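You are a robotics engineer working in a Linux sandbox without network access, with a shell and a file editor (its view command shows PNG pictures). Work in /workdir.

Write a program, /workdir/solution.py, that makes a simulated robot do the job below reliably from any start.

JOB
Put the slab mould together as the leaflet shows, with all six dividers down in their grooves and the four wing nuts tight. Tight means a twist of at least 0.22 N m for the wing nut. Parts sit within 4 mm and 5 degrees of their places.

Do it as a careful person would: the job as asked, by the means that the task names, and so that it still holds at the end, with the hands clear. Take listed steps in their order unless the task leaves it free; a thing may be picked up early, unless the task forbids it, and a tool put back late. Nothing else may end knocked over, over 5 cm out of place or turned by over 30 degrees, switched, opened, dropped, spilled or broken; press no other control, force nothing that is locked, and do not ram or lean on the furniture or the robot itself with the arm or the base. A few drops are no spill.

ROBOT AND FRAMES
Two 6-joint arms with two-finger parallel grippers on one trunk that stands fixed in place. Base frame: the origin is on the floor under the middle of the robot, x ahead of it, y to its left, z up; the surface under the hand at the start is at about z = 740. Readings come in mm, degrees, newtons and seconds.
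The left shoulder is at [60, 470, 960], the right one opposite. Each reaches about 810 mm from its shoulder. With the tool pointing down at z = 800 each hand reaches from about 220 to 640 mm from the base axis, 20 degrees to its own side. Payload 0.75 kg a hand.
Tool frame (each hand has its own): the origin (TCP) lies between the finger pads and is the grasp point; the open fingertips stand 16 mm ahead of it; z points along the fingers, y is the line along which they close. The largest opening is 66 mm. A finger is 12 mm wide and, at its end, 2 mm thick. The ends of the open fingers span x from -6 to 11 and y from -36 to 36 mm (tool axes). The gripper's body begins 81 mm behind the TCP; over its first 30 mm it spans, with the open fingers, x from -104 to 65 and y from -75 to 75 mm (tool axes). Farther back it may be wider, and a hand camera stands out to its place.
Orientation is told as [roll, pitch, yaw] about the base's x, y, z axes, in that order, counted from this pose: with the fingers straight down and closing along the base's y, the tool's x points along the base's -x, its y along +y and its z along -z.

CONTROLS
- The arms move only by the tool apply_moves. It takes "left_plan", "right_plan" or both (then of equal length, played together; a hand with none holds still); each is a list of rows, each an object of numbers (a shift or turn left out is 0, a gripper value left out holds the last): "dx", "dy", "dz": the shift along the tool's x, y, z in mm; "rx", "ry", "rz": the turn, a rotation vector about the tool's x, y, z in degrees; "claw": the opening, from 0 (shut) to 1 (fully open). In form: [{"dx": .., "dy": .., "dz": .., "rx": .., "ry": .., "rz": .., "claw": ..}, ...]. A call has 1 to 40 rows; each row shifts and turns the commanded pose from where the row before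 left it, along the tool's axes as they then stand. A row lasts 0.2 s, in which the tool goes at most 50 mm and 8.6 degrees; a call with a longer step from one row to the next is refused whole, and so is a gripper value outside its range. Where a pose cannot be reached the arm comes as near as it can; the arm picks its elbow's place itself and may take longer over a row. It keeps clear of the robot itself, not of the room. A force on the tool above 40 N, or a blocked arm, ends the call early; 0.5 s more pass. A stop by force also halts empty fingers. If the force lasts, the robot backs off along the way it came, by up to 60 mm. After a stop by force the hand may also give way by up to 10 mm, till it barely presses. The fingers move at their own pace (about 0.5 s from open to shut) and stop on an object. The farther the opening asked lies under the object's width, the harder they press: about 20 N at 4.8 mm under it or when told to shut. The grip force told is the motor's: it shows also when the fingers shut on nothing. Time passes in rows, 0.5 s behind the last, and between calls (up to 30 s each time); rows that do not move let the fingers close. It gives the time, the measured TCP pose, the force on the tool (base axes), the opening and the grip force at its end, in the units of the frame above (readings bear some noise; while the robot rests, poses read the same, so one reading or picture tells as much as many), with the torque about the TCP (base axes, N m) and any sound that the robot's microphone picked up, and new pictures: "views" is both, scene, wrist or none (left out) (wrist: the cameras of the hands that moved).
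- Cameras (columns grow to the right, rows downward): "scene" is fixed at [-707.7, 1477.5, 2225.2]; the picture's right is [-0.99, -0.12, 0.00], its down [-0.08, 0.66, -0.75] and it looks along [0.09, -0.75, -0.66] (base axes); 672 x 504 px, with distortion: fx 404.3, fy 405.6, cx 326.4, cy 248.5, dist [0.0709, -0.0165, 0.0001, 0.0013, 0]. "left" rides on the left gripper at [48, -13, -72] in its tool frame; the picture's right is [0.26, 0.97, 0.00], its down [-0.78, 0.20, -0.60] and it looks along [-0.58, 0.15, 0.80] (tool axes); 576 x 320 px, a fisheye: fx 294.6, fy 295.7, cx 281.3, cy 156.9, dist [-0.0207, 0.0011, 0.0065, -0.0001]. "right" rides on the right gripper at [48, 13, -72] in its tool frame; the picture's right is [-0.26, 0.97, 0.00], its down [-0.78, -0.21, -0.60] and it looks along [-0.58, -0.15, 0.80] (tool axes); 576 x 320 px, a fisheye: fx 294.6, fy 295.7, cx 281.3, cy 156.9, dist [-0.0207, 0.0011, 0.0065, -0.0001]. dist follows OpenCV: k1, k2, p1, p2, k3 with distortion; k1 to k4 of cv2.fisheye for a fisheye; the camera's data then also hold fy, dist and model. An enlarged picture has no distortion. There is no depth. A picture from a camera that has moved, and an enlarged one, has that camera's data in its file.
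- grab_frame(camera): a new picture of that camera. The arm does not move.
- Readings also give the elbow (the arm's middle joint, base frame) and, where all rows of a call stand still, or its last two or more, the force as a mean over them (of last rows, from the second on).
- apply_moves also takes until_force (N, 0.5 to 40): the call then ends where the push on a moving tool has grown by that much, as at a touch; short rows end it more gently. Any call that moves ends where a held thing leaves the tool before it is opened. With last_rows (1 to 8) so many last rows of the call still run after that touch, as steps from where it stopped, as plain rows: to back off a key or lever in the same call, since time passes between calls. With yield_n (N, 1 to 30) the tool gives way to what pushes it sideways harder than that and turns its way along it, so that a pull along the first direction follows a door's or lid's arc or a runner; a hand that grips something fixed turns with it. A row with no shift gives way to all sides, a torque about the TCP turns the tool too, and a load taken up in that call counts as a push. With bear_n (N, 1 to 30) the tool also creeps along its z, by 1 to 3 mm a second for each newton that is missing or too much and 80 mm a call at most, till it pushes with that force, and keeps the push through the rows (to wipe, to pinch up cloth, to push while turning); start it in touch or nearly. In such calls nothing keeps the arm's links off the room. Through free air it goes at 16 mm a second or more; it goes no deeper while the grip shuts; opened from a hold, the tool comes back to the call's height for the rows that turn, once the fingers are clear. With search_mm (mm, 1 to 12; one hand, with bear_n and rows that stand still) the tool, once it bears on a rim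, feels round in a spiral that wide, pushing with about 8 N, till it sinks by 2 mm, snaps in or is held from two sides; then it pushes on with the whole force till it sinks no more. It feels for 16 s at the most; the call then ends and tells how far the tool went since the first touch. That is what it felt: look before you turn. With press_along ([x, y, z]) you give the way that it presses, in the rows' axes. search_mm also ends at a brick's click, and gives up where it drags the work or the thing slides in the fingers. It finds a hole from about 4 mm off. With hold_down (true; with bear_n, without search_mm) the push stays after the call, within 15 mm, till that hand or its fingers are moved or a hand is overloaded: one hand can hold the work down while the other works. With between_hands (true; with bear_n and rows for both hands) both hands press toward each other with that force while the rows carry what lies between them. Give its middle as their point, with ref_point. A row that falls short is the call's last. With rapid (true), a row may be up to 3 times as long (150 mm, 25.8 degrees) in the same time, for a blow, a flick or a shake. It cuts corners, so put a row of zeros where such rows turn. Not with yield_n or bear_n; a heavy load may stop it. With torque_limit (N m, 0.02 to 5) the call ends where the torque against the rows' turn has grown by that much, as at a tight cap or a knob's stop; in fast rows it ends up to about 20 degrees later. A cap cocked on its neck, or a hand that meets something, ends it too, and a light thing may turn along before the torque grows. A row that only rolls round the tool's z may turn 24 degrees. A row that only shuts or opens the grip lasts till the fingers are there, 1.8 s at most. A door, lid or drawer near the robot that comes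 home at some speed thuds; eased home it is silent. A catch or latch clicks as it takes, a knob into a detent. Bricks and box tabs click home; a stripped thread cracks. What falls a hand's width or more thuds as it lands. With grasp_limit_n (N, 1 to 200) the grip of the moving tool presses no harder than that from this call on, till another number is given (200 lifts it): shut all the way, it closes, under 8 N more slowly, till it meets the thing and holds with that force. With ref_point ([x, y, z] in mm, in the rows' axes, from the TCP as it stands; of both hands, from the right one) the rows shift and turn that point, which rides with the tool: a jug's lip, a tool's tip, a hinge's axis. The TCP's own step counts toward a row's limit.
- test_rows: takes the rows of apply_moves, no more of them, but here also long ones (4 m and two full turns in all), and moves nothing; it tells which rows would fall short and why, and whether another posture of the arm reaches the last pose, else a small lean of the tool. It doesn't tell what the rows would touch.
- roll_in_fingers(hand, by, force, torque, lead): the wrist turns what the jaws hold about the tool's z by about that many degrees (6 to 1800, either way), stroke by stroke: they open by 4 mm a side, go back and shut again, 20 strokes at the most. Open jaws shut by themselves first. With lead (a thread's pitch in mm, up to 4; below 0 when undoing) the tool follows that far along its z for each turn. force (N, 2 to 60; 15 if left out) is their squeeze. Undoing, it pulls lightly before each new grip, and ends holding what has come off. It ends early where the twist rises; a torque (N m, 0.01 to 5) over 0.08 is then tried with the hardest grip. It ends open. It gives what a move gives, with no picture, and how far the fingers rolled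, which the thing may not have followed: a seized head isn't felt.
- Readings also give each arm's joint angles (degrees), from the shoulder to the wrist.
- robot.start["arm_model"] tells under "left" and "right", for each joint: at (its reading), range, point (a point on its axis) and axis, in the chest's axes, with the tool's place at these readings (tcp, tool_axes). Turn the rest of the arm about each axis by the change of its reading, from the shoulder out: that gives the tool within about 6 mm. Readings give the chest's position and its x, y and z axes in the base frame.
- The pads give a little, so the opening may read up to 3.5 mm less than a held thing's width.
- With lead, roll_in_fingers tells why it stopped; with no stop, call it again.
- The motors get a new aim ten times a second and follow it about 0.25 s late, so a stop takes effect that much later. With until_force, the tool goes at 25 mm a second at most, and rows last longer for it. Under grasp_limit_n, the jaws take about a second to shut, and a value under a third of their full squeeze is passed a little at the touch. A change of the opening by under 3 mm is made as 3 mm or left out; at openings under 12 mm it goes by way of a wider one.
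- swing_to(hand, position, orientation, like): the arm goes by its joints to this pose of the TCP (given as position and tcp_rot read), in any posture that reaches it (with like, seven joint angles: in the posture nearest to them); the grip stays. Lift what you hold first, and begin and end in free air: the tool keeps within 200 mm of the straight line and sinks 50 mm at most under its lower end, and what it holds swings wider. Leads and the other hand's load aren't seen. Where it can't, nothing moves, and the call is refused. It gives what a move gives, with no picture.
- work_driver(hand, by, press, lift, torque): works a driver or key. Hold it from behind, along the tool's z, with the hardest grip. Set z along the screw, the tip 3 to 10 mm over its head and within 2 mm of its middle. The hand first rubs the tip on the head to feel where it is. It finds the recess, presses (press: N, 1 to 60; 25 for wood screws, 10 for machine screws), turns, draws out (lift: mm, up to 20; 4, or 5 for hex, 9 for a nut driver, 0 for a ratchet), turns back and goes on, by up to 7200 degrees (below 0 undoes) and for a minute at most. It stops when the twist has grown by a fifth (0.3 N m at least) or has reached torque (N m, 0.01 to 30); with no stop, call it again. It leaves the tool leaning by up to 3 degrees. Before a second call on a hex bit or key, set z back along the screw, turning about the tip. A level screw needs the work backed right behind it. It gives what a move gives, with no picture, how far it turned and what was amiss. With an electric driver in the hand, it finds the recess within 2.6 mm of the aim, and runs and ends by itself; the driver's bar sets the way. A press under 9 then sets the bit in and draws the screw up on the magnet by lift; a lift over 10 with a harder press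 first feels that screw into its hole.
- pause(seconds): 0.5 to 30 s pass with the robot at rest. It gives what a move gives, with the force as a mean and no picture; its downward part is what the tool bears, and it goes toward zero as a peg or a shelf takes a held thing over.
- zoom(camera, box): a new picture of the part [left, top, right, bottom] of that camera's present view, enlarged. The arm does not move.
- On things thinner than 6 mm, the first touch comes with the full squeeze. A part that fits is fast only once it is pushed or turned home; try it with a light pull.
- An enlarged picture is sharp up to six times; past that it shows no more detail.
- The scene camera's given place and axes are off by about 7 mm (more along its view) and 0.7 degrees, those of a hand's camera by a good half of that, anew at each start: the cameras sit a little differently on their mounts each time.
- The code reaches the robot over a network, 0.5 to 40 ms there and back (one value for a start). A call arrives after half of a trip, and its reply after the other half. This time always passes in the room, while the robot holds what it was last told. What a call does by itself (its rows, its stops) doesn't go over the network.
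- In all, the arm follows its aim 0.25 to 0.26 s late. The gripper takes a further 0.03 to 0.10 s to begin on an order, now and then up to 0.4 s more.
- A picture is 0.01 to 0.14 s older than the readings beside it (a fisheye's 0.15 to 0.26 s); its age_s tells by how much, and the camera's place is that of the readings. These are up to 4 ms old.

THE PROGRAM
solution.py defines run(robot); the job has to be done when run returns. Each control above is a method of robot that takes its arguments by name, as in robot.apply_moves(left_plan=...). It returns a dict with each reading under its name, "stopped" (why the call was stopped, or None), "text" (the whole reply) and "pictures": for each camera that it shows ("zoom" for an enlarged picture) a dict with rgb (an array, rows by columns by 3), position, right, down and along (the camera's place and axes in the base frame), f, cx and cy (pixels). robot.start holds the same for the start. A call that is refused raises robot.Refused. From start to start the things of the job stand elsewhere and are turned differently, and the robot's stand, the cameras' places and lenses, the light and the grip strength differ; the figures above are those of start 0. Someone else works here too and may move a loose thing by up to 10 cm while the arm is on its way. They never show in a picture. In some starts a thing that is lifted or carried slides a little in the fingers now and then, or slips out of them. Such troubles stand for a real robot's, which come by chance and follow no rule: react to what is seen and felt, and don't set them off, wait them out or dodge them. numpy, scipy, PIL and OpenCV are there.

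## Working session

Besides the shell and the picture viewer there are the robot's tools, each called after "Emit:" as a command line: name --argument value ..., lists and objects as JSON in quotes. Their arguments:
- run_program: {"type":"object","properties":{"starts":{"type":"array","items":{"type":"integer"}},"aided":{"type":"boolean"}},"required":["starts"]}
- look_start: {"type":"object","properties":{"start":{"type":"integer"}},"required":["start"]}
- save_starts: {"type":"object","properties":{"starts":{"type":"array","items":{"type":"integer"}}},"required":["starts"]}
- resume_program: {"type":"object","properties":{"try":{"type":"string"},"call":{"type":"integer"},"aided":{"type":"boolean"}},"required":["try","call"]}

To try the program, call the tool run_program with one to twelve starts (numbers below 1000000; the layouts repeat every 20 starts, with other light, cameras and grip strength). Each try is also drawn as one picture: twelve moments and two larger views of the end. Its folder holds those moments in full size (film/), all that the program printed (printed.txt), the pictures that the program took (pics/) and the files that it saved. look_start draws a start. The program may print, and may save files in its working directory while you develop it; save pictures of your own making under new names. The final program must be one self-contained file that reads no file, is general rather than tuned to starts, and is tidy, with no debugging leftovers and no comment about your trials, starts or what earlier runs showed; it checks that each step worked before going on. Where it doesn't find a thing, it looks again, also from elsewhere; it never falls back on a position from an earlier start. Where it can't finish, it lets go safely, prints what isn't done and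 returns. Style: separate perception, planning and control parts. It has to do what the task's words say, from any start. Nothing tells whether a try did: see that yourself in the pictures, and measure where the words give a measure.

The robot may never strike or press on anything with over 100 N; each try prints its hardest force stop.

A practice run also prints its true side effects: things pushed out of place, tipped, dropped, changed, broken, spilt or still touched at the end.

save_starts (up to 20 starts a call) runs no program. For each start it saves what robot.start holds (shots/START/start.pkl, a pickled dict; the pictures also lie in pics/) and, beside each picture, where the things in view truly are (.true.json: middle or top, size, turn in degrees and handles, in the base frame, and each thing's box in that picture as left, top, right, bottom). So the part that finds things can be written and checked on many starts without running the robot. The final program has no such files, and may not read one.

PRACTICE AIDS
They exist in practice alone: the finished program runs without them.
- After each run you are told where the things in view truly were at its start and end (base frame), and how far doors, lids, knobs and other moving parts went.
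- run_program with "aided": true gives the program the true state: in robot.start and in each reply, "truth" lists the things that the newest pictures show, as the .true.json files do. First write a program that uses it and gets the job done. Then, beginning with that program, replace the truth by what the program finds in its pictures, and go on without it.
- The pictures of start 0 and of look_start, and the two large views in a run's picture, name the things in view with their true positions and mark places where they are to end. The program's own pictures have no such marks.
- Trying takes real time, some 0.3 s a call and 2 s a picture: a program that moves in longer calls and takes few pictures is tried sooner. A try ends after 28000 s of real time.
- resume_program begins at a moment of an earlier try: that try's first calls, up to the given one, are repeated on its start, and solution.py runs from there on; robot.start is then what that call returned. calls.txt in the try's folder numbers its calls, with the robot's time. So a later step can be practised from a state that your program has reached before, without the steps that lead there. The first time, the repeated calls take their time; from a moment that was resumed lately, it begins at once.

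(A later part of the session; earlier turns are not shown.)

```bash
cd /workdir; cat src/l_grips.py src/l_haul.py src/l_nuts.py
```

```text
# ----------------------------------------------------------------------------
# Planning: where the walls and dividers go and how they are held
# ----------------------------------------------------------------------------

PAD = np.array([3.0, 0.0, 11.0])
OPENING = {"side": 38.0, "end": 30.0, "long": 22.0, "short": 22.0}
GRIP_DEPTH = {"side": 19.0, "end": 15.0, "long": 13.0, "short": 13.0}
SEATING_PLACES = {"side": (0, 8, 16), "end": (0, 12, 30, 45), "long": (0, 8, 42, 50), "short": (0, 12, 46)}
PASSING_COST, HAND_SPACING = 30.0, 16.0
FACES, EDGES = 1, 2

# Each seat: the kind of part, its pose on the base, and the seats whose grooves hold it.
SIDES, ENDS = ("side -", "side +"), ("end -", "end +")
SEATS = {
    "side -": ("side", planar(0, -STUD_V, BASE_SIZE[2], 0), ()),
    "side +": ("side", planar(0, STUD_V, BASE_SIZE[2], 180), ()),
    "end -": ("end", planar(-END_U, 0, BASE_SIZE[2], -90), SIDES),
    "end +": ("end", planar(END_U, 0, BASE_SIZE[2], 90), SIDES),
    **{f"long {k}": ("long", planar(0, v, BASE_SIZE[2], 0), ENDS) for k, v in enumerate((-LONG_V, LONG_V))},
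    **{f"short {k}": ("short", planar(u, 0, BASE_SIZE[2], 90), SIDES) for k, u in enumerate(SHORT_U)},
}


def cheapest(options):
    return min(options, key=lambda option: option[0], default=(np.inf, None))


def ranked(options):
    """The options of finite cost, the cheapest first."""
    return sorted((option for option in options if option[0] < np.inf), key=lambda option: option[0])


def seat_pose(belief, seat, filled):
    """A seat in the world, following the grooves of the walls as they really stand."""
    kind, local, walls = SEATS[seat]
    base = belief.pose("base")
    if not walls:
        return base @ local
    misses = []
    for wall in walls:
        nominal = SEATS[wall][1]
        groove = apply(nominal, ((inv(nominal) @ local)[0, 3], 0, HEIGHT))
        misses.append(apply(inv(base @ local) @ belief.pose(filled[wall]) @ inv(nominal), groove))
    middle, span = (misses[0] + misses[1]) / 2, misses[1] - misses[0]
    return base @ local @ planar(middle[0], middle[1], 0, np.arctan(span[1] / span[0]) / RAD)


def seat_turns(kind):
    """A divider fits either way round."""
    return (np.eye(4), rot_z(180)) if kind in ("long", "short") else (np.eye(4),)


def is_seated(belief, name, seat):
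    kind = belief.bodies[name].kind
    corners = np.array([(x * LENGTH[kind] / 2, 0, z) for x in (-1, 1) for z in (0, HEIGHT)])
    return any(np.abs(apply(inv(seat @ turn) @ belief.pose(name), corners) - corners).max() < 3
               for turn in seat_turns(kind))


def standing_places(belief, kind):
    """The slots and the seats in which a kind of part can stand."""
    return ([belief.pose(holder) @ shift(x, y, HOLDER_FLOOR) for holder, slots in SLOTS.items() for _, x, y in slots]
            + [belief.pose("base") @ local for part, local, _ in SEATS.values() if part == kind])


def entry_height(kind):
    """How far above its seat a part first meets the studs or grooves."""
    return STUD_TOP - BASE_SIZE[2] if kind == "side" else HEIGHT


def plate_grip(kind, along, heading, lean, depth=None):
    """The tool's pose in the part's frame, with the pads on its faces."""
    return tool_pose((along, 0, HEIGHT - (depth or GRIP_DEPTH[kind])), heading, lean) @ shift(*-PAD)


def pinched(grip):
    """The axis of a part along which a grip closes: FACES or EDGES."""
    return FACES if abs(grip[FACES, 1]) > 0.7 else EDGES


def opening_for(kind, grip):
    return OPENING[kind] if pinched(grip) == FACES else MAX_GAP - 1


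def seating_grips(kind):
    """Grips (strain, pose in the part's frame) to seat a part with, the mildest first."""
    places = {sign * x for x in SEATING_PLACES[kind] for sign in (-1, 1)}
    return ranked((0.4 * abs(lean) + 0.012 * lean ** 2 + 0.3 * abs(along) + 0.01 * along ** 2,
                   plate_grip(kind, along, heading, lean))
                  for along, heading, lean in itertools.product(sorted(places), (0, 180), range(-32, 37, 4)))


def outward_grips(kind, along, leans, depth=None):
    """Grips (strain, pose) towards either end of a part and leaning that way."""
    return [(0.4 * lean, plate_grip(kind, side * along, heading, lean * side * (1 if heading else -1), depth))
            for lean in leans for side in (-1, 1) for heading in (0, 180)]


def passing_grips(kind):
    """Grips that leave room for the other hand."""
    return outward_grips(kind, {"side": 60, "end": 72, "long": 92, "short": 76}[kind], range(8, 45, 4))


def salvage_grips(kind):
    """Grips on a fallen part: across its edges, or on its faces from an end."""
    places = {"side": (0, 35, 50), "end": (0, 15, 50), "long": (0, 46, 92), "short": (0, 12, 50, 70)}[kind]
    for along, face, heading, lean, beyond in itertools.product(
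            {sign * x for x in places for sign in (-1, 1)}, (-90, 90), (0, 180), range(-24, 25, 12), (6.0, 1.3)):
        flat = shift(along, 0, HEIGHT / 2) @ rot_x(face)
        yield (20 + 0.3 * abs(along) + 0.4 * abs(lean) - 2 * beyond,
               flat @ tool_pose((0, 0, -beyond), heading, lean) @ shift(-PAD[0], 0, -TIP_Z))
    if kind != "side":
        for depth, aside in itertools.product((13, 22, 31), (0, -4, 4)):
            for strain, grip in outward_grips(kind, LENGTH[kind] / 2 - 7, range(40, 81, 10), depth):
                yield 30 + strain + abs(aside), shift(y=aside) @ grip


def access(belief, room, hand, T, gap, rises, least=2.5):
    """How unhandy it is to work at a pose and at these heights above it; inf where it can't be done."""
    spare = np.inf
    for rise in rises:
        spare = min(spare, ease(belief, hand, raised(T, rise)))
        if spare < least - 2.5:
            return np.inf
    clear = room.clearance(apply(T, hand_points(gap)))
    return np.inf if clear < least else 0.7 * max(22 - spare, 0) + 2 * max(6 - clear, 0)


def floor_access(belief, room, hand, T, gap):
    """The same for a pose whose fingertips may come down to the floor."""
    spare = min(ease(belief, hand, raised(T, rise)) for rise in (0, 45))
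    if spare < 0:
        return np.inf
    points = hand_points(gap)
    z, points = points[:, 2], apply(T, points)
    tips, fingers, palm = (room.clearance(points[part]) for part in (z > 5, (z < 5) & (z > -60), z < -60))
    if tips < -0.8 or fingers < 1.0 or palm < 5:
        return np.inf
    return 0.7 * max(22 - spare, 0) + 1.2 * max(16 - palm, 0)


def seating_cost(belief, room, hand, kind, seat, grip, least=2.5):
    """The cost of seating a part with a grip, and the better way round for it."""
    rises = (0, entry_height(kind) + 14)
    return cheapest((access(belief, room, hand, seat @ turn @ grip, THICKNESS[kind] + 10, rises, least), turn)
                    for turn in seat_turns(kind))


def seating_turn(belief, name, seat):
    """The way round in which a part can be seated as it is held; None if it needs another grip."""
    kind, grip = belief.bodies[name].kind, inv(belief.bodies[name].local)
    if pinched(grip) == FACES and abs(apply(grip, PAD)[0]) < max(SEATING_PLACES[kind]) + 14:
        cost, turn = seating_cost(belief, Room(belief), belief.carrier(name), kind, seat, grip, -2.5)
        return turn if cost < np.inf else None


def seating_holds(belief, room, kind, seat):
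    """Holds (cost, hand, grip) with which a part can be seated."""
    return ranked((strain + seating_cost(belief, room, hand, kind, seat, grip)[0], hand, grip)
                  for (strain, grip), hand in itertools.product(seating_grips(kind), HANDS))


def meeting_place(belief, kind, grips):
    """A pose in the air for a part at which both hands reach their grips on it, or None."""
    both = grips["left"] + grips["right"]
    level = rot_x(-np.arctan2(both[1, 2], -both[2, 2]) / RAD) @ shift(*-both[:3, 3] / 2)
    yaw = 90 - bearing(*(apply(level @ grips[hand], (0, 0, -100)) for hand in ("right", "left")))
    points = np.concatenate([body_points(MESHES[kind], 400), *(apply(grip, PALM_POINTS) for grip in grips.values())])
    options = [(0, None)]
    for x, y, turn, pitch in itertools.product((300, 340), (0, -40, 40), range(-45, 46, 15), (0, -12, 12)):
        T = planar(x, y, 0, turn) @ rot_x(pitch) @ rot_z(yaw) @ level
        T = shift(z=TABLE_Z + STUD_TOP + 30 - apply(T, points)[:, 2].min()) @ T
        spare = min(ease(belief, hand, raised(T @ grip, rise)) for hand, grip in grips.items() for rise in (0, 55))
        options.append((0.03 * abs(turn) + 0.2 * abs(pitch) - min(spare, 30), T))
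    return cheapest(options)[1]


def plan_pass(belief, kind, holds, seatings, limit=np.inf):
    """The best (cost, one of the holds, the other hand's grip, the meeting place) for handing a part over.

    Where the other hand can't seat the part, it takes it in such a way that it can hand it back.
    """
    takings = [hold for hand in HANDS for hold in [hold for hold in seatings if hold[1] == hand][:60]]
    takings += [(200 + strain, hand, grip) for strain, grip in passing_grips(kind) for hand in HANDS]
    pairs = ranked((PASSING_COST + hold[0] + cost, hold, grip) for hold in holds[:80]
                   for cost, hand, grip in takings if hand != hold[1])
    for cost, hold, grip in pairs:
        if cost >= limit:
            break
        giver, held = hold[1:3]
        if all(hands_apart(held, shift(z=rise) @ grip) > HAND_SPACING for rise in (0, 25, 55)):
            meeting = meeting_place(belief, kind, {giver: held, OTHER[giver]: grip})
            if meeting is not None:
                return cost, hold, grip, meeting
    return np.inf, None, None, None


def plan_fetch(belief, names, seat):
    """The best (hand, grip, part) to take for a seat, to seat it straight away or by way of the other hand."""
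    kind, rooms = belief.bodies[names[0]].kind, {name: Room(belief, [name]) for name in names}
    seatings = seating_holds(belief, Room(belief, names), kind, seat)

    def taking(name, hand, grip):
        T = belief.pose(name) @ grip
        if tilt_of(T @ TOOL_DOWN) > 75:
            return np.inf
        if pinched(grip) == EDGES:
            return floor_access(belief, rooms[name], hand, T, opening_for(kind, grip))
        return access(belief, rooms[name], hand, T, OPENING[kind], (0, 45))

    best = (np.inf, None)
    for (cost, hand, grip), name in itertools.product(seatings, names):
        if cost < best[0]:
            best = cheapest([best, (cost + taking(name, hand, grip), hand, grip, name)])
    if best[0] > PASSING_COST:
        fallen = [name for name in names if belief.bodies[name].parent is None]
        grips = [(*grip, name) for grip in passing_grips(kind) for name in names]
        grips += [(*grip, name) for grip in salvage_grips(kind) for name in fallen]
        holds = ranked((strain + taking(name, hand, grip), hand, grip, name)
                       for strain, grip, name in grips for hand in HANDS)
        best = plan_pass(belief, kind, holds, seatings, best[0])[1] or best
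    return best[1:] if best[0] < np.inf else None
# ----------------------------------------------------------------------------
# Planning: hauling the base by two studs to where the nuts can be turned
# ----------------------------------------------------------------------------

STUD_GRIP_Z = STUD_TOP - 28.0


def obstacle_outlines(belief):
    """Points around the holders and the nuts."""
    rings = [apply(belief.pose(name), [(x, y, 0) for x, y in rectangle(*MESHES[name].solids[0].T[:2])])[:, :2]
             for name in ("wall holder", "divider holder")]
    return np.concatenate([np.linspace(ring, np.roll(ring, 1, 0), 16, False).reshape(-1, 2) for ring in rings]
                          + [circle(*middle_of(belief, name)[:2], 20, 8) for name in nuts_of(belief)])


def base_clearance(centres, yaw, obstacles):
    d = np.abs((obstacles - centres[:, None]) @ rot_z(yaw)[:2, :2]) - MESHES["base"].high[:2]
    return (norm(np.maximum(d, 0)) + np.minimum(d.max(-1), 0)).min(1)


def spot_costs(belief, centres, yaw, obstacles):
    """How ill these places suit the base: studs far from both shoulders, things close by, overhang."""
    R = rot_z(yaw)[:2, :2]
    shoulders = np.array([belief.arms[hand].shoulder[:2] for hand in HANDS])
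    far = norm((centres[:, None] + np.array(STUDS) @ R.T)[:, :, None] - shoulders).min(2).max(1)
    clear = base_clearance(centres, yaw, obstacles)
    near_edge = centres[:, 0] - np.abs(R[0]) @ MESHES["base"].high[:2]
    overhang = belief.front - near_edge
    return (np.maximum(overhang + 12, 0) + 0.5 * np.maximum(far - 555, 0) + 3 * np.maximum(far - 580, 0)
            + 0.6 * np.maximum(28 - clear, 0) + 3 * np.maximum(14 - clear, 0) + 0.15 * abs(wrap(yaw - 90, 180))
            + 0.06 * centres[:, 0] + 0.03 * np.abs(centres[:, 1] - 30)
            + 3 * np.maximum(ROBOT_FRONT + 69 - near_edge, 0) + 3 * np.maximum(overhang - 55, 0))


def densified(corners):
    """Places (x, y, yaw) in short steps through these corners."""
    return np.concatenate([np.linspace(a, b, int(max(norm(b[:2] - a[:2]) / 8, abs(b[2] - a[2]) / 3)) + 1, False)
                           for a, b in zip(corners, corners[1:])] + [corners[-1:]])


def plan_haul(belief, tolerance):
    """Places (x, y, yaw) that lead the base to the best spot; None if it stands well enough."""
    T, obstacles = belief.pose("base"), obstacle_outlines(belief)
    now = np.r_[T[:2, 3], yaw_of(T)]
    centres = np.stack(np.meshgrid(np.arange(340, 560, 5.0), now[1] + np.arange(-110, 111, 5.0)), -1).reshape(-1, 2)
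    yaws = now[2] + wrap(np.arange(72, 109, 3) - now[2], 180)
    costs = np.array([spot_costs(belief, centres, yaw, obstacles) + 0.02 * abs(yaw - now[2])
                      + 0.01 * norm(centres - now[:2]) for yaw in yaws])
    if spot_costs(belief, now[None, :2], now[2], obstacles)[0] < costs.min() + tolerance:
        return None
    k, n = np.unravel_index(costs.argmin(), costs.shape)
    goal = np.r_[centres[n], yaws[k]]

    def badness(path):
        clear = np.array([base_clearance(place[None, :2], place[2], obstacles)[0] for place in path])
        rear = [place[0] + np.abs(rot_z(place[2])[0, :2]) @ MESHES["base"].high[:2] for place in path]
        return (np.maximum(14 - clear, 0).sum() + np.maximum(np.subtract(rear, belief.back - 8), 0).sum()
                + 0.03 * norm(np.diff(path, axis=0)).sum())

    vias = [(x, y) for x in (goal[0], goal[0] + 25, goal[0] + 50, now[0]) for y in (now[1], *(goal[1] + np.arange(-40, 41, 10)))]
    paths = [np.array([now, goal])] + [np.array([now, (*via, now[2]), (*via, goal[2]), goal]) for via in vias]
    return min(map(densified, paths), key=badness)


def stud_grip(place, stud, heading, lean):
    return tool_pose(apply(planar(*place[:2], TABLE_Z, place[2]), (*stud, STUD_GRIP_Z)), heading, lean) @ shift(*-PAD)


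def plan_stage(belief, path):
    """The longest first part of a path that two hands can haul, and each one's (stud, heading, lean).

    The jaws should close along the way that their stud goes, so that the pull does not rest on friction.
    """
    room = Room(belief, family(belief, "base"))
    count = max(int((np.abs(path[:, 2] - path[0, 2]) < 42).sum()), 2)
    while count >= 2:
        places, options = path[[0, count // 2, count - 1]], {hand: [] for hand in HANDS}
        for hand, stud in itertools.product(HANDS, STUDS):
            track = np.array([stud_grip(place, stud, 0, 0)[:2, 3] for place in path[:count]])
            moves, costs = np.diff(track, axis=0), []
            ahead = bearing(belief.arms[hand].shoulder, track[0])
            for heading, lean in itertools.product(ahead + np.arange(-90, 91, 15), range(0, 37, 6)):
                poses = [stud_grip(place, stud, heading, lean) for place in places]
                if all(belief.arms[hand].stretch(T) < STRETCH_LIMIT for T in poses):
                    sideways = np.abs(moves @ rot_z(heading)[:2, 0]).sum() / (norm(moves).sum() + 1e-9)
                    cost = 30 * sideways ** 2 + 0.3 * lean + sum(access(belief, room, hand, T, 40, (0, 50)) / 3
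                                                                 for T in poses)
                    costs.append((cost, (stud, heading, lean), poses))
            options[hand] += sorted((c for c in costs if c[0] < np.inf), key=lambda option: option[0])[:10]
        for left, right in sorted(itertools.product(*options.values()), key=lambda pair: pair[0][0] + pair[1][0]):
            if left[1][0] != right[1][0] and left[2][0][1, 3] > right[2][0][1, 3] + 60 \
                    and min(hands_apart(A, B, 40) for A, B in zip(left[2], right[2])) > 30:
                return path[:count], {"left": left[1], "right": right[1]}
        count = count * 2 // 3
    return None, None
# ----------------------------------------------------------------------------
# Planning: grips on nuts and places to set them down
# ----------------------------------------------------------------------------

# The ways to hold a nut: the opening before, the least and the largest gap after, the point between the pads.
NUT_HOLDS = {
    "hub": (38.0, 13.5, 18.0, np.array([0.0, 0.0, 6.0])),
    "tips": (54.0, 35.5, 41.0, np.array([0.0, 0.0, 16.0])),
    "wing": (38.0, 16.5, 25.0, np.array([15.0, 0.0, 13.5])),
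}
HUB_GRIP_Z = 17.5
TOPPLING_TILT, RIGHTING_LEAN, SHIFTING_COST = 24, 34, 60


def nut_access(belief, room, hand, T, hold):
    return floor_access(belief, room, hand, T, NUT_HOLDS[hold][0])


def hub_grip(heading):
    """The tool's pose in the nut's frame, with the fingers on the hub beside the wings."""
    return tool_pose((0, 0, HUB_GRIP_Z), heading) @ shift(x=-1)


def hub_grips():
    """Grips (strain, pose in the nut's frame) on an upright nut."""
    for heading, skew, rise in itertools.product((0, 180), (0, -12, 12), (0, 2, 4)):
        yield 0.5 * abs(skew) + 3 * rise, shift(z=rise) @ hub_grip(heading + skew)


def pinch(T, point, across, lean, depth):
    """A grip on a point of a nut at T that closes along a line in the world, and leans about it from the steepest."""
    ahead = unit(across[2] * across - UP)
    tool = shift(*apply(T, point))
    tool[:3, :3] = np.c_[np.cross(across, ahead), across, ahead]
    return inv(T) @ tool @ rot_y(lean) @ shift(-PAD[0], 0, -depth)


def tip_grips(T, leans, shares=(1, 0.5, 0), depths=range(3, 14)):
    """Grips across the wing tips of a fallen nut, leaning towards its top."""
    tips = NUT_HOLDS["tips"][3] + np.outer((-1, 1), (WING_SPAN / 2, 0, 0))
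    for side, lean, share, depth in itertools.product((-1, 1), leans, shares, depths):
        across = unit(side * T[:3, 0] * (1, 1, share))
        grip = pinch(T, NUT_HOLDS["tips"][3], across, lean * np.sign(np.cross(T[:3, 2], across)[2]), depth)
        shallow = max(apply(inv(grip), tips)[:, 2].max() - 10, 0)
        if shallow < 4.5:
            yield shallow ** 2 + 0.3 * angle_between(across, side * T[:3, 0]), grip


def wing_grips(T):
    """Grips on the lower and the upper edge of one wing of a fallen nut."""
    for wing, side, lean, depth in itertools.product((-1, 1), (-1, 1), range(-24, 25, 8), range(7, 14, 2)):
        yield (0.2 * abs(lean) + 0.4 * (depth - 7) ** 2,
               pinch(T, NUT_HOLDS["wing"][3] * (wing, 1, 1), side * T[:3, 2], lean, depth))


def free_spots(belief, hand, name):
    """Spots (cost, point) on a holder's floor that have room for a nut, the best first."""
    room, shoulder = Room(belief, [name]), belief.arms[hand].shoulder
    holder = "wall holder" if hand == "left" else "divider holder"
    grid = (np.linspace(26 - half, half - 26, int(half / 5)) for half in MESHES[holder].high[:2])
    rated, spots = [], []
    for x, y in itertools.product(*grid):
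        spot, width = apply(belief.pose(holder), (x, y, HOLDER_FLOOR)), 0
        while width < 54 and room.clearance(np.c_[circle(*spot[:2], width, 14), np.full(14, spot[2] + 9)]) > 6:
            width += 9
        if width > 18:
            rated.append((0.5 * (54 - width) + 0.04 * abs(norm((spot - shoulder)[:2]) - 370), spot))
    for cost, spot in sorted(rated, key=lambda option: option[0]):
        if all(norm(spot - other) > 24 for _, other in spots):
            spots.append((cost, spot))
    return spots[:12]


def plan_release(belief, hand, name, hold, grip, spots):
    """The cost of letting go of a fallen nut, and the nut's pose for it.

    It is so nearly upright that it falls on its foot; failing that, it lies the way that suits the next grip.
    """
    room, best, options = Room(belief, [name]), (np.inf, None), []
    fingers = hand_points(NUT_HOLDS[hold][2])
    points = np.r_[NUT_POINTS, apply(grip, fingers[fingers[:, 2] > -20])]
    for lean in range(-44, 45, 4):
        turned = tool_pose((0, 0, 0), 0, lean) @ inv(grip)
        tilt, roll = tilt_of(turned), abs(np.arcsin(turned[2, 0])) / RAD
        turned = shift(*-apply(turned, NUT_MIDDLE / 2)[:2], -apply(turned, points)[:, 2].min()) @ turned
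        if tilt <= TOPPLING_TILT:
            options.append((0.3 * tilt + 0.02 * tilt ** 2, turned))
        elif abs(tilt - 90) < 15 and roll < 26:
            options.append((SHIFTING_COST + 0.5 * roll + 0.5 * abs(tilt - 90), turned))
    for strain, turned in sorted(options, key=lambda option: option[0]):
        for (cost, spot), heading in itertools.product(spots, range(0, 360, 20)):
            T, cost = planar(*spot, heading) @ turned, cost + strain
            if cost < best[0] - 2:
                cost += nut_access(belief, room, hand, T @ grip, hold)
            if cost < best[0] - 2 and strain >= SHIFTING_COST:
                cost += min(20, *(nut_access(belief, room, hand, shift(z=1) @ T @ next_grip, "tips")
                                  for _, next_grip in tip_grips(T, [RIGHTING_LEAN], [1], [12])))
            if cost < best[0] - 2:
                best = (cost, T)
    return best


def plan_nut_grip(belief, name, hand):
    """The best way (cost, hold, grip) to take a nut: by its hub, or so that it can be righted, or else shifted."""
    room, T, best = Room(belief, [name]), belief.pose(name), (np.inf, None, None)

    def best_of(hold, grips):
        return cheapest((strain + nut_access(belief, room, hand, T @ grip, hold), grip) for strain, grip in grips)

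    if belief.arms[hand].stretch(tool_pose(T[:3, 3], 0)) > STRETCH_LIMIT + 100:
        return best
    if tilt_of(T) < 45:
        cost, grip = best_of("hub", hub_grips())
        return cost, "hub", grip
    spots = free_spots(belief, hand, name)
    for hold, grips in (*(("tips", tip_grips(T, leans)) for leans in ((44, 40), (36, 32), (28, 24))),
                        ("wing", wing_grips(T)), ("tips", tip_grips(T, range(-16, 17, 8)))):
        cost, grip = best_of(hold, grips)
        if cost + SHIFTING_COST * (hold == "wing") < best[0]:
            best = cheapest([best, (cost + plan_release(belief, hand, name, hold, grip, spots)[0], hold, grip)])
    return best


def plan_staging(belief, name):
    """A pose on top of a side wall at which one hand can leave a nut for the other."""
    base, room = belief.pose("base"), Room(belief, [name])

    def cost(T):
        return sum(min(nut_access(belief, room, hand, T @ hub_grip(heading), "hub")
                       + 0.01 * belief.arms[hand].stretch(T @ hub_grip(heading)) for heading in (0, 180))
                   for hand in HANDS)

    places = [base @ shift(u, side * (STUD_V + 1), MOULD_TOP) for u in range(-92, 93, 23) for side in (-1, 1)]
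    best = min(places, key=cost)
    return best if cost(best) < np.inf else None


def screwing_hand(belief, stud):
    """The hand that stands better over a stud."""
    point = apply(belief.pose("base"), (*stud, STUD_TOP + HUB_GRIP_Z))

    def comfort(hand):
        T = tool_pose(point, bearing(belief.arms[hand].shoulder, point))
        return min(ease(belief, hand, T), 30 if hand == "left" else 25)

    return max(HANDS, key=comfort)
```

```bash
cd /workdir; cat src/m_drive.py src/n_hands.py src/p_haul.py
```

```text
# ----------------------------------------------------------------------------
# Control: moving the hands in the believed world
# ----------------------------------------------------------------------------

PLAY = np.array([0.26, 0.55, 0.36, 0.06, 0.04, 0.24])
ROW_KEYS = ("dx", "dy", "dz", "rx", "ry", "rz")


class Trouble(Exception):
    """A step that did not work."""


class Moved(Trouble):
    """A thing that is not where it was believed to be."""

    def __init__(self, name):
        super().__init__(f"the {name} is not where it was")
        self.name = name


class Dropped(Trouble):
    """A part that has left the fingers."""

    def __init__(self, name):
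        super().__init__(f"the {name} has slipped out of the hand")
        self.name = name


class Driver:
    """Keeps each arm's aim ahead of its goal by the droop and friction that the readings show."""

    def __init__(self, robot, belief):
        self.robot, self.belief, self.reply = robot, belief, robot.start
        self.goal = {hand: belief.joints[hand].copy() for hand in HANDS}
        self.lead = {hand: np.zeros(6) for hand in HANDS}
        self.drag = {hand: np.zeros(6) for hand in HANDS}
        self.aim = {hand: read_pose(robot.start, hand) for hand in HANDS}
        self.adrift = set(HANDS)

    def note(self, reply):
        self.reply = reply
        self.belief.follow(reply)
        return reply

    def anchor(self, hand):
        """Give the arm the aim that is kept here as an absolute one, so that the two agree."""
        aim = self.aim[hand]
        turn = Rotation.from_matrix((aim @ TOOL_DOWN)[:3, :3]).as_euler("xyz", degrees=True)
        self.adrift.discard(hand)
        try:
            self.note(self.robot.swing_to(hand=hand, position=aim[:3, 3].tolist(), orientation=turn.tolist(),
                                          like=list(self.reply[hand + "_joint angles"])))
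        except self.robot.Refused:
            return
        self.rebase(hand)

    def rebase(self, hand):
        """Take the place where the arm has come to rest as its goal."""
        self.lead[hand] = self.lead[hand] + self.goal[hand] - self.belief.joints[hand]
        self.goal[hand] = self.belief.joints[hand].copy()

    def intended(self, hand):
        """Where the hand would be if nothing held it back."""
        return self.belief.arms[hand].forward(self.belief.true_joints(hand, self.goal[hand]))

    def line(self, hand, *poses):
        """Readings along straight lines from the intended pose through these poses."""
        path, start = [self.goal[hand]], self.intended(hand)
        for end in poses:
            step = to_vector(inv(start) @ end)
            count = int(max(norm(step[:3]) / 12, norm(step[3:]) / 4)) + 1
            for k in range(1, count + 1):
                q = self.belief.readings_for(hand, blend(start, end, k / count))
                if q is None:
                    raise Trouble(f"the {hand} hand can't reach far enough")
                q[5] = path[-1][5] + wrap(q[5] - path[-1][5])
                path.append(q)
            start = end

    def timing(self, paths, speed, turn):
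        """The readings wanted in each row, easing in and out."""
        spans = {}
        for hand, path in paths.items():
            poses = [self.belief.arms[hand].forward(q) for q in path]
            steps = np.array([to_vector(inv(A) @ B) for A, B in zip(poses, poses[1:])])
            spans[hand] = np.r_[0, np.cumsum(np.maximum(norm(steps[:, :3]) / speed, norm(steps[:, 3:]) / turn) + 1e-9)]
        longest = max(span[-1] for span in spans.values())
        count = int(np.ceil(longest + min(longest, 1.4)))
        pace = np.minimum(np.minimum(np.arange(1, count + 1) * 0.6, np.arange(count, 0, -1) * 0.45), 1)
        share = np.cumsum(pace) / pace.sum()
        return {hand: np.array([np.interp(share * spans[hand][-1], spans[hand], joint) for joint in path.T]).T
                for hand, path in paths.items()}

    def move(self, paths, speed=36.0, turn=7.0, **how):
        return self.play(self.timing(paths, speed, turn), **how)

    def play(self, goals, claws=None, rest=2, touching=False, push=None, **options):
        """Send one row for each goal. push: hand -> force that it is to exert through these rows."""
        claws = claws or {}
        count = max([len(rows) for rows in goals.values()] + [0]) + rest
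        plans, rapid = {}, False
        for hand in {*goals, *claws}:
            arm, rows = self.belief.arms[hand], []
            for q in goals.get(hand, []):
                drag = np.clip(self.drag[hand] + (q - self.goal[hand]) / 0.04, -1, 1)
                self.lead[hand] = self.lead[hand] + PLAY * (drag - self.drag[hand])
                self.goal[hand], self.drag[hand] = q, drag
                T = arm.forward(q + self.lead[hand] + arm.yielding(q, (push or {}).get(hand)))
                step = to_vector(inv(self.aim[hand]) @ T)
                rapid |= norm(step[:3]) > 49.5 or norm(step[3:]) > 8.5
                rows.append(dict(zip(ROW_KEYS, map(float, step))))
                self.aim[hand] = T
            rows += [{"dx": 0.0} for _ in range(count - len(rows))]
            if hand in claws:
                rows[0]["claw"] = float(np.clip(claws[hand] / MAX_GAP, 0, 1))
            plans[hand + "_plan"] = rows
        if rapid:
            options["rapid"] = True
        for first in range(0, count, 40):
            reply = self.note(self.robot.apply_moves(**{key: rows[first:first + 40] for key, rows in plans.items()},
                                                     **options))
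            if reply["stopped"] or "out of reach" in reply["text"]:
                for hand in {*goals, *claws}:
                    self.lose_aim(hand)
                return False
        if not touching:
            for hand in goals:
                self.rebase(hand)
        return True

    def roll(self, hand, rows, **options):
        """Send rows that only work the grip or roll the tool about its axis. True if they ran to their end."""
        reply = self.note(self.robot.apply_moves(**{hand + "_plan": rows}, **options))
        if reply["stopped"]:
            self.lose_aim(hand)
        else:
            angle = sum(row.get("rz", 0) for row in rows)
            self.aim[hand] = self.aim[hand] @ rot_z(angle)
            self.goal[hand] = self.goal[hand] + self.belief.arms[hand].mirror * angle * np.eye(6)[5]
            self.rebase(hand)
        return not reply["stopped"]

    def lose_aim(self, hand):
        """After a stop the arm goes on from about where it stands."""
        self.aim[hand], self.goal[hand] = read_pose(self.reply, hand), self.belief.joints[hand].copy()
        self.adrift.add(hand)

    def go(self, hand, *poses, claw=None, **how):
        return self.move({hand: self.line(hand, *poses)}, claws=None if claw is None else {hand: claw}, **how)

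    def shiver(self, hand, poses):
        """Go through these poses, one in each row, in touch with something."""
        rows = [self.belief.readings_for(hand, T) for T in poses]
        if any(q is None for q in rows):
            raise Trouble(f"the {hand} hand can't reach far enough")
        self.play({hand: unwound([self.goal[hand], *rows])[1:]}, touching=True)

    def lag(self, hand):
        """How far the hand is held back from its intended place."""
        return (self.belief.pose(hand) - self.intended(hand))[:3, 3]

    def grip(self, hand, opening, rest=4):
        self.play({}, {hand: opening}, rest)
        return self.belief.gap[hand]
# ----------------------------------------------------------------------------
# Control: looking, travelling and settling
# ----------------------------------------------------------------------------

class Hands(Driver):
    """The driver with eyes."""

    def __init__(self, robot, belief):
        super().__init__(robot, belief)
        self.lens = {hand: View(robot.start["pictures"][hand], hand) for hand in HANDS}
        for hand, view in self.lens.items():
            Fit(belief, [view], [hand + " finger+", hand + " finger-"]).commit()
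            self.anchor(hand)

    def play(self, *rows, **how):
        """Move, and make sure that the hands still hold their parts."""
        done = super().play(*rows, **how)
        for hand in HANDS:
            name = self.load_of(hand)
            if name and self.belief.gap[hand] < 0.35 * THICKNESS.get(self.belief.bodies[name].kind, HUB_HEIGHT):
                self.belief.forget(name)
                raise Dropped(name)
        return done

    def view(self, hand):
        return View(self.robot.grab_frame(camera=hand)["pictures"][hand], hand)

    def close_up(self, hand, point, radius):
        """An enlarged view of what lies within a radius of a point."""
        lens = self.lens[hand]
        local = apply(inv(self.belief.pose(lens.camera)), point)
        half = np.clip(radius * lens.focal[0] / norm(local), 48, lens.size[1] / 2 - 1)
        centre = np.clip(lens.project(local), half, lens.size - 1 - half)
        box = [float(x) for x in (*(centre - half), *(centre + half))]
        return View(self.robot.zoom(camera=hand, box=box)["pictures"]["zoom"], hand)

    def see(self, *views, only=None):
        """Update the belief from views, unless they show that the base or a holder has been moved."""
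        boards = [name for name in SLOTS if name in self.belief.visible() and only in (None, name)]
        sought = only and [name for root in (only, *HANDS) for name in family(self.belief, root)]
        fit = Fit(self.belief, views, sought)
        if any(amiss(fit, board) for board in boards):
            for board in boards:
                self.belief.loosen(board, (6, 6, 0, 0, 0, 2))
            fit = Fit(self.belief, views, sought)
        for board in boards:
            if amiss(fit, board):
                raise Moved(board)
        fit.commit()
        return fit

    def look(self, hand):
        return self.see(self.view(hand))

    def load_of(self, hand):
        """The name of the part that a hand holds, or None."""
        return next((name for name in self.belief.children(hand) if self.belief.bodies[name].kind in LOOSE), None)

    def load_points(self, hand, pitch):
        """Points on what a hand holds, in the tool's frame."""
        body = self.belief.bodies.get(self.load_of(hand))
        return np.zeros((0, 3)) if body is None else apply(body.local, body_points(body.mesh, pitch))

    def crosses(self, hand, path):
        """Whether a path comes too near the other arm."""
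        other, load = OTHER[hand], self.load_points(hand, 50)
        there = arm_balls(self.belief, other, self.goal[other], self.load_points(other, 50))
        gaps = [balls_apart(arm_balls(self.belief, hand, q, load), there) for q in path]
        return min(gaps) < min(10, gaps[0] - 10)

    def travel(self, targets, claws=None, wary=True):
        """Take hands over everything on the table to new poses."""
        floor = Room(self.belief).tops.max() + 16
        paths = {}
        for hand, T in targets.items():
            if ease(self.belief, hand, T) < -5:
                raise Trouble(f"a place is out of the {hand} hand's reach")
            points = np.r_[hand_points(self.belief.gap[hand]), self.load_points(hand, 16)]
            paths[hand] = route(self.belief, hand, self.goal[hand], T, points, floor)
            if wary and len(targets) == 1 and self.crosses(hand, paths[hand]):
                self.park(OTHER[hand])
        gentle = any(self.load_of(hand) for hand in targets)
        if not self.move(paths, speed=28.0 if gentle else 36.0, claws=claws):
            raise Trouble("an arm was stopped on its way")
        for hand in self.adrift & set(targets):
            if self.belief.pose(hand)[2, 3] > floor + 60:
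                self.anchor(hand)

    def park(self, *hands):
        targets = {hand: tool_pose((290, self.belief.arms[hand].shoulder[1], 980), 0) for hand in hands}
        targets = {hand: T for hand, T in targets.items() if norm((T - self.belief.pose(hand))[:3, 3]) > 30}
        if targets:
            self.travel(targets, {hand: MAX_GAP for hand in targets if not self.load_of(hand)}, wary=False)

    def nearer(self, point):
        return min(HANDS, key=lambda hand: norm(self.belief.arms[hand].shoulder - point))

    def view_of(self, hand, point, distance, swerve=0, leans=STEEP):
        """Go to look at a point from a distance, heading this far off the line from the shoulder."""
        heading = bearing(self.belief.arms[hand].shoulder, point) + swerve
        self.travel({hand: viewpoint(self.belief, hand, point, distance, heading, leans)},
                    None if self.load_of(hand) else {hand: MAX_GAP})
        return self.view(hand)

    def attend(self, hand, point):
        """Bring the idle hand to where it watches the other one's work at a point."""
        heading = -68 * np.sign(self.belief.arms[hand].shoulder[1])
        T = viewpoint(self.belief, hand, point, 430, heading, (16, 22, 10, 28, 34))
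        if norm((T - self.belief.pose(hand))[:3, 3]) > 55 or self.belief.gap[hand] < MAX_GAP - 5:
            self.travel({hand: T}, {hand: MAX_GAP})
            self.look(hand)

    def miss(self, hand, T):
        """The shift and turn, in world axes, that would take the hand to a pose."""
        now = self.belief.pose(hand)
        return np.r_[(T - now)[:3, 3], now[:3, :3] @ to_vector(inv(now) @ T)[3:]]

    def settle(self, hand, T, within=1.0, tries=4, upright=1.5):
        """Nudge the hand till it reads as being at a pose. upright: the slack in height."""
        for _ in range(tries):
            miss = self.miss(hand, T)
            if norm(miss[:2]) < within and abs(miss[2]) < upright and norm(miss[3:]) < 0.6 * within:
                return
            self.go(hand, T, rest=1)

    def approach(self, hand, T, within=1.2):
        """Come down to a pose among other things, lining up first."""
        above = raised(T, 26)
        self.go(hand, above, rest=1)
        self.settle(hand, above, 2.0, upright=5)
        for allowed in (7, 4):
            free = self.go(hand, T, speed=14, touching=True, rest=1)
            lag = self.lag(hand)[2]
            if free and lag < allowed:
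                self.rebase(hand)
                return self.settle(hand, T, within)
            if not free or lag > 13 or allowed < 7:
                break
            self.rebase(hand)
        self.go(hand, above, speed=14)
        raise Trouble(f"the {hand} hand met something on its way down")

    def retreat(self, hand):
        """Lift a hand, with the part that it holds, out from among the things. An empty one opens first."""
        if not self.load_of(hand) and self.belief.gap[hand] < 22:
            self.grip(hand, self.belief.gap[hand] + 14)
        points = np.r_[hand_points(self.belief.gap[hand]), self.load_points(hand, 16)]
        rise = Room(self.belief).tops.max() + 16 - apply(self.belief.pose(hand), points)[:, 2].min()
        if rise > 0:
            self.withdraw(hand, rise, speed=10)

    def withdraw(self, hand, rise, speed=15.0):
        """Go straight up from where the hand is, as far as its reach allows."""
        self.go(hand, pulled_in(self.belief.arms[hand], shift(z=rise) @ self.belief.pose(hand)), speed=speed)
# ----------------------------------------------------------------------------
# Control: hauling the base
# ----------------------------------------------------------------------------

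STUD_WIDTH, HAUL_FORCE = 6.0, 3.5


def haul(hands, path, grips):
    """Take two studs and draw the base along the places (x, y, yaw) of a path."""
    belief = hands.belief

    def poses():
        T = belief.pose("base")
        return {hand: stud_grip((*T[:2, 3], yaw_of(T)), *grips[hand]) for hand in HANDS}

    hands.park(*HANDS)
    hands.travel({hand: shift(z=60) @ T for hand, T in poses().items()}, dict.fromkeys(HANDS, 44))
    for hand in HANDS:
        hands.look(hand)
    for hand, T in poses().items():
        hands.approach(hand, T, 1.5)
    hands.play({}, dict.fromkeys(HANDS, 0), 4)
    held = all(abs(belief.gap[hand] - STUD_WIDTH) < 2.5 for hand in HANDS)
    if held:
        before = {hand: inv(belief.pose(hand)) @ belief.pose("base") @ shift(*grips[hand][0], STUD_GRIP_Z)
                  for hand in HANDS}
        for part in np.array_split(path[1:], len(path) // 9 + 1):
            targets = {hand: [stud_grip(place, *grips[hand]) for place in part] for hand in HANDS}
            push = {hand: HAUL_FORCE * unit((targets[hand][-1] - hands.intended(hand))[:3, 3]) for hand in HANDS}
            if not hands.move({hand: hands.line(hand, *targets[hand]) for hand in HANDS}, speed=7, touching=True,
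                              push=push, rest=0):
                break
        a, b = (np.array([*grips[hand][0], 0]) for hand in HANDS)
        p, q = ((belief.pose(hand) @ before[hand])[:3, 3] for hand in HANDS)
        T = planar(*(p + q)[:2] / 2, TABLE_Z, bearing(p, q) - bearing(a, b)) @ shift(*-(a + b) / 2)
        belief.put("base", "base", None, T, (4, 4, 0, 0, 0, 1.5))
        hands.move({hand: hands.line(hand, belief.pose(hand)) for hand in HANDS}, touching=True, rest=0)
    hands.play({}, dict.fromkeys(HANDS, 44), 3)
    hands.move({hand: hands.line(hand, pulled_in(belief.arms[hand], shift(z=80) @ belief.pose(hand))) for hand in HANDS})
    belief.loosen("base", (1.5, 1.5, 0, 0, 0, 0.5))
    for hand in HANDS:
        hands.look(hand)
    if not held:
        raise Trouble("a hand missed its stud")
```

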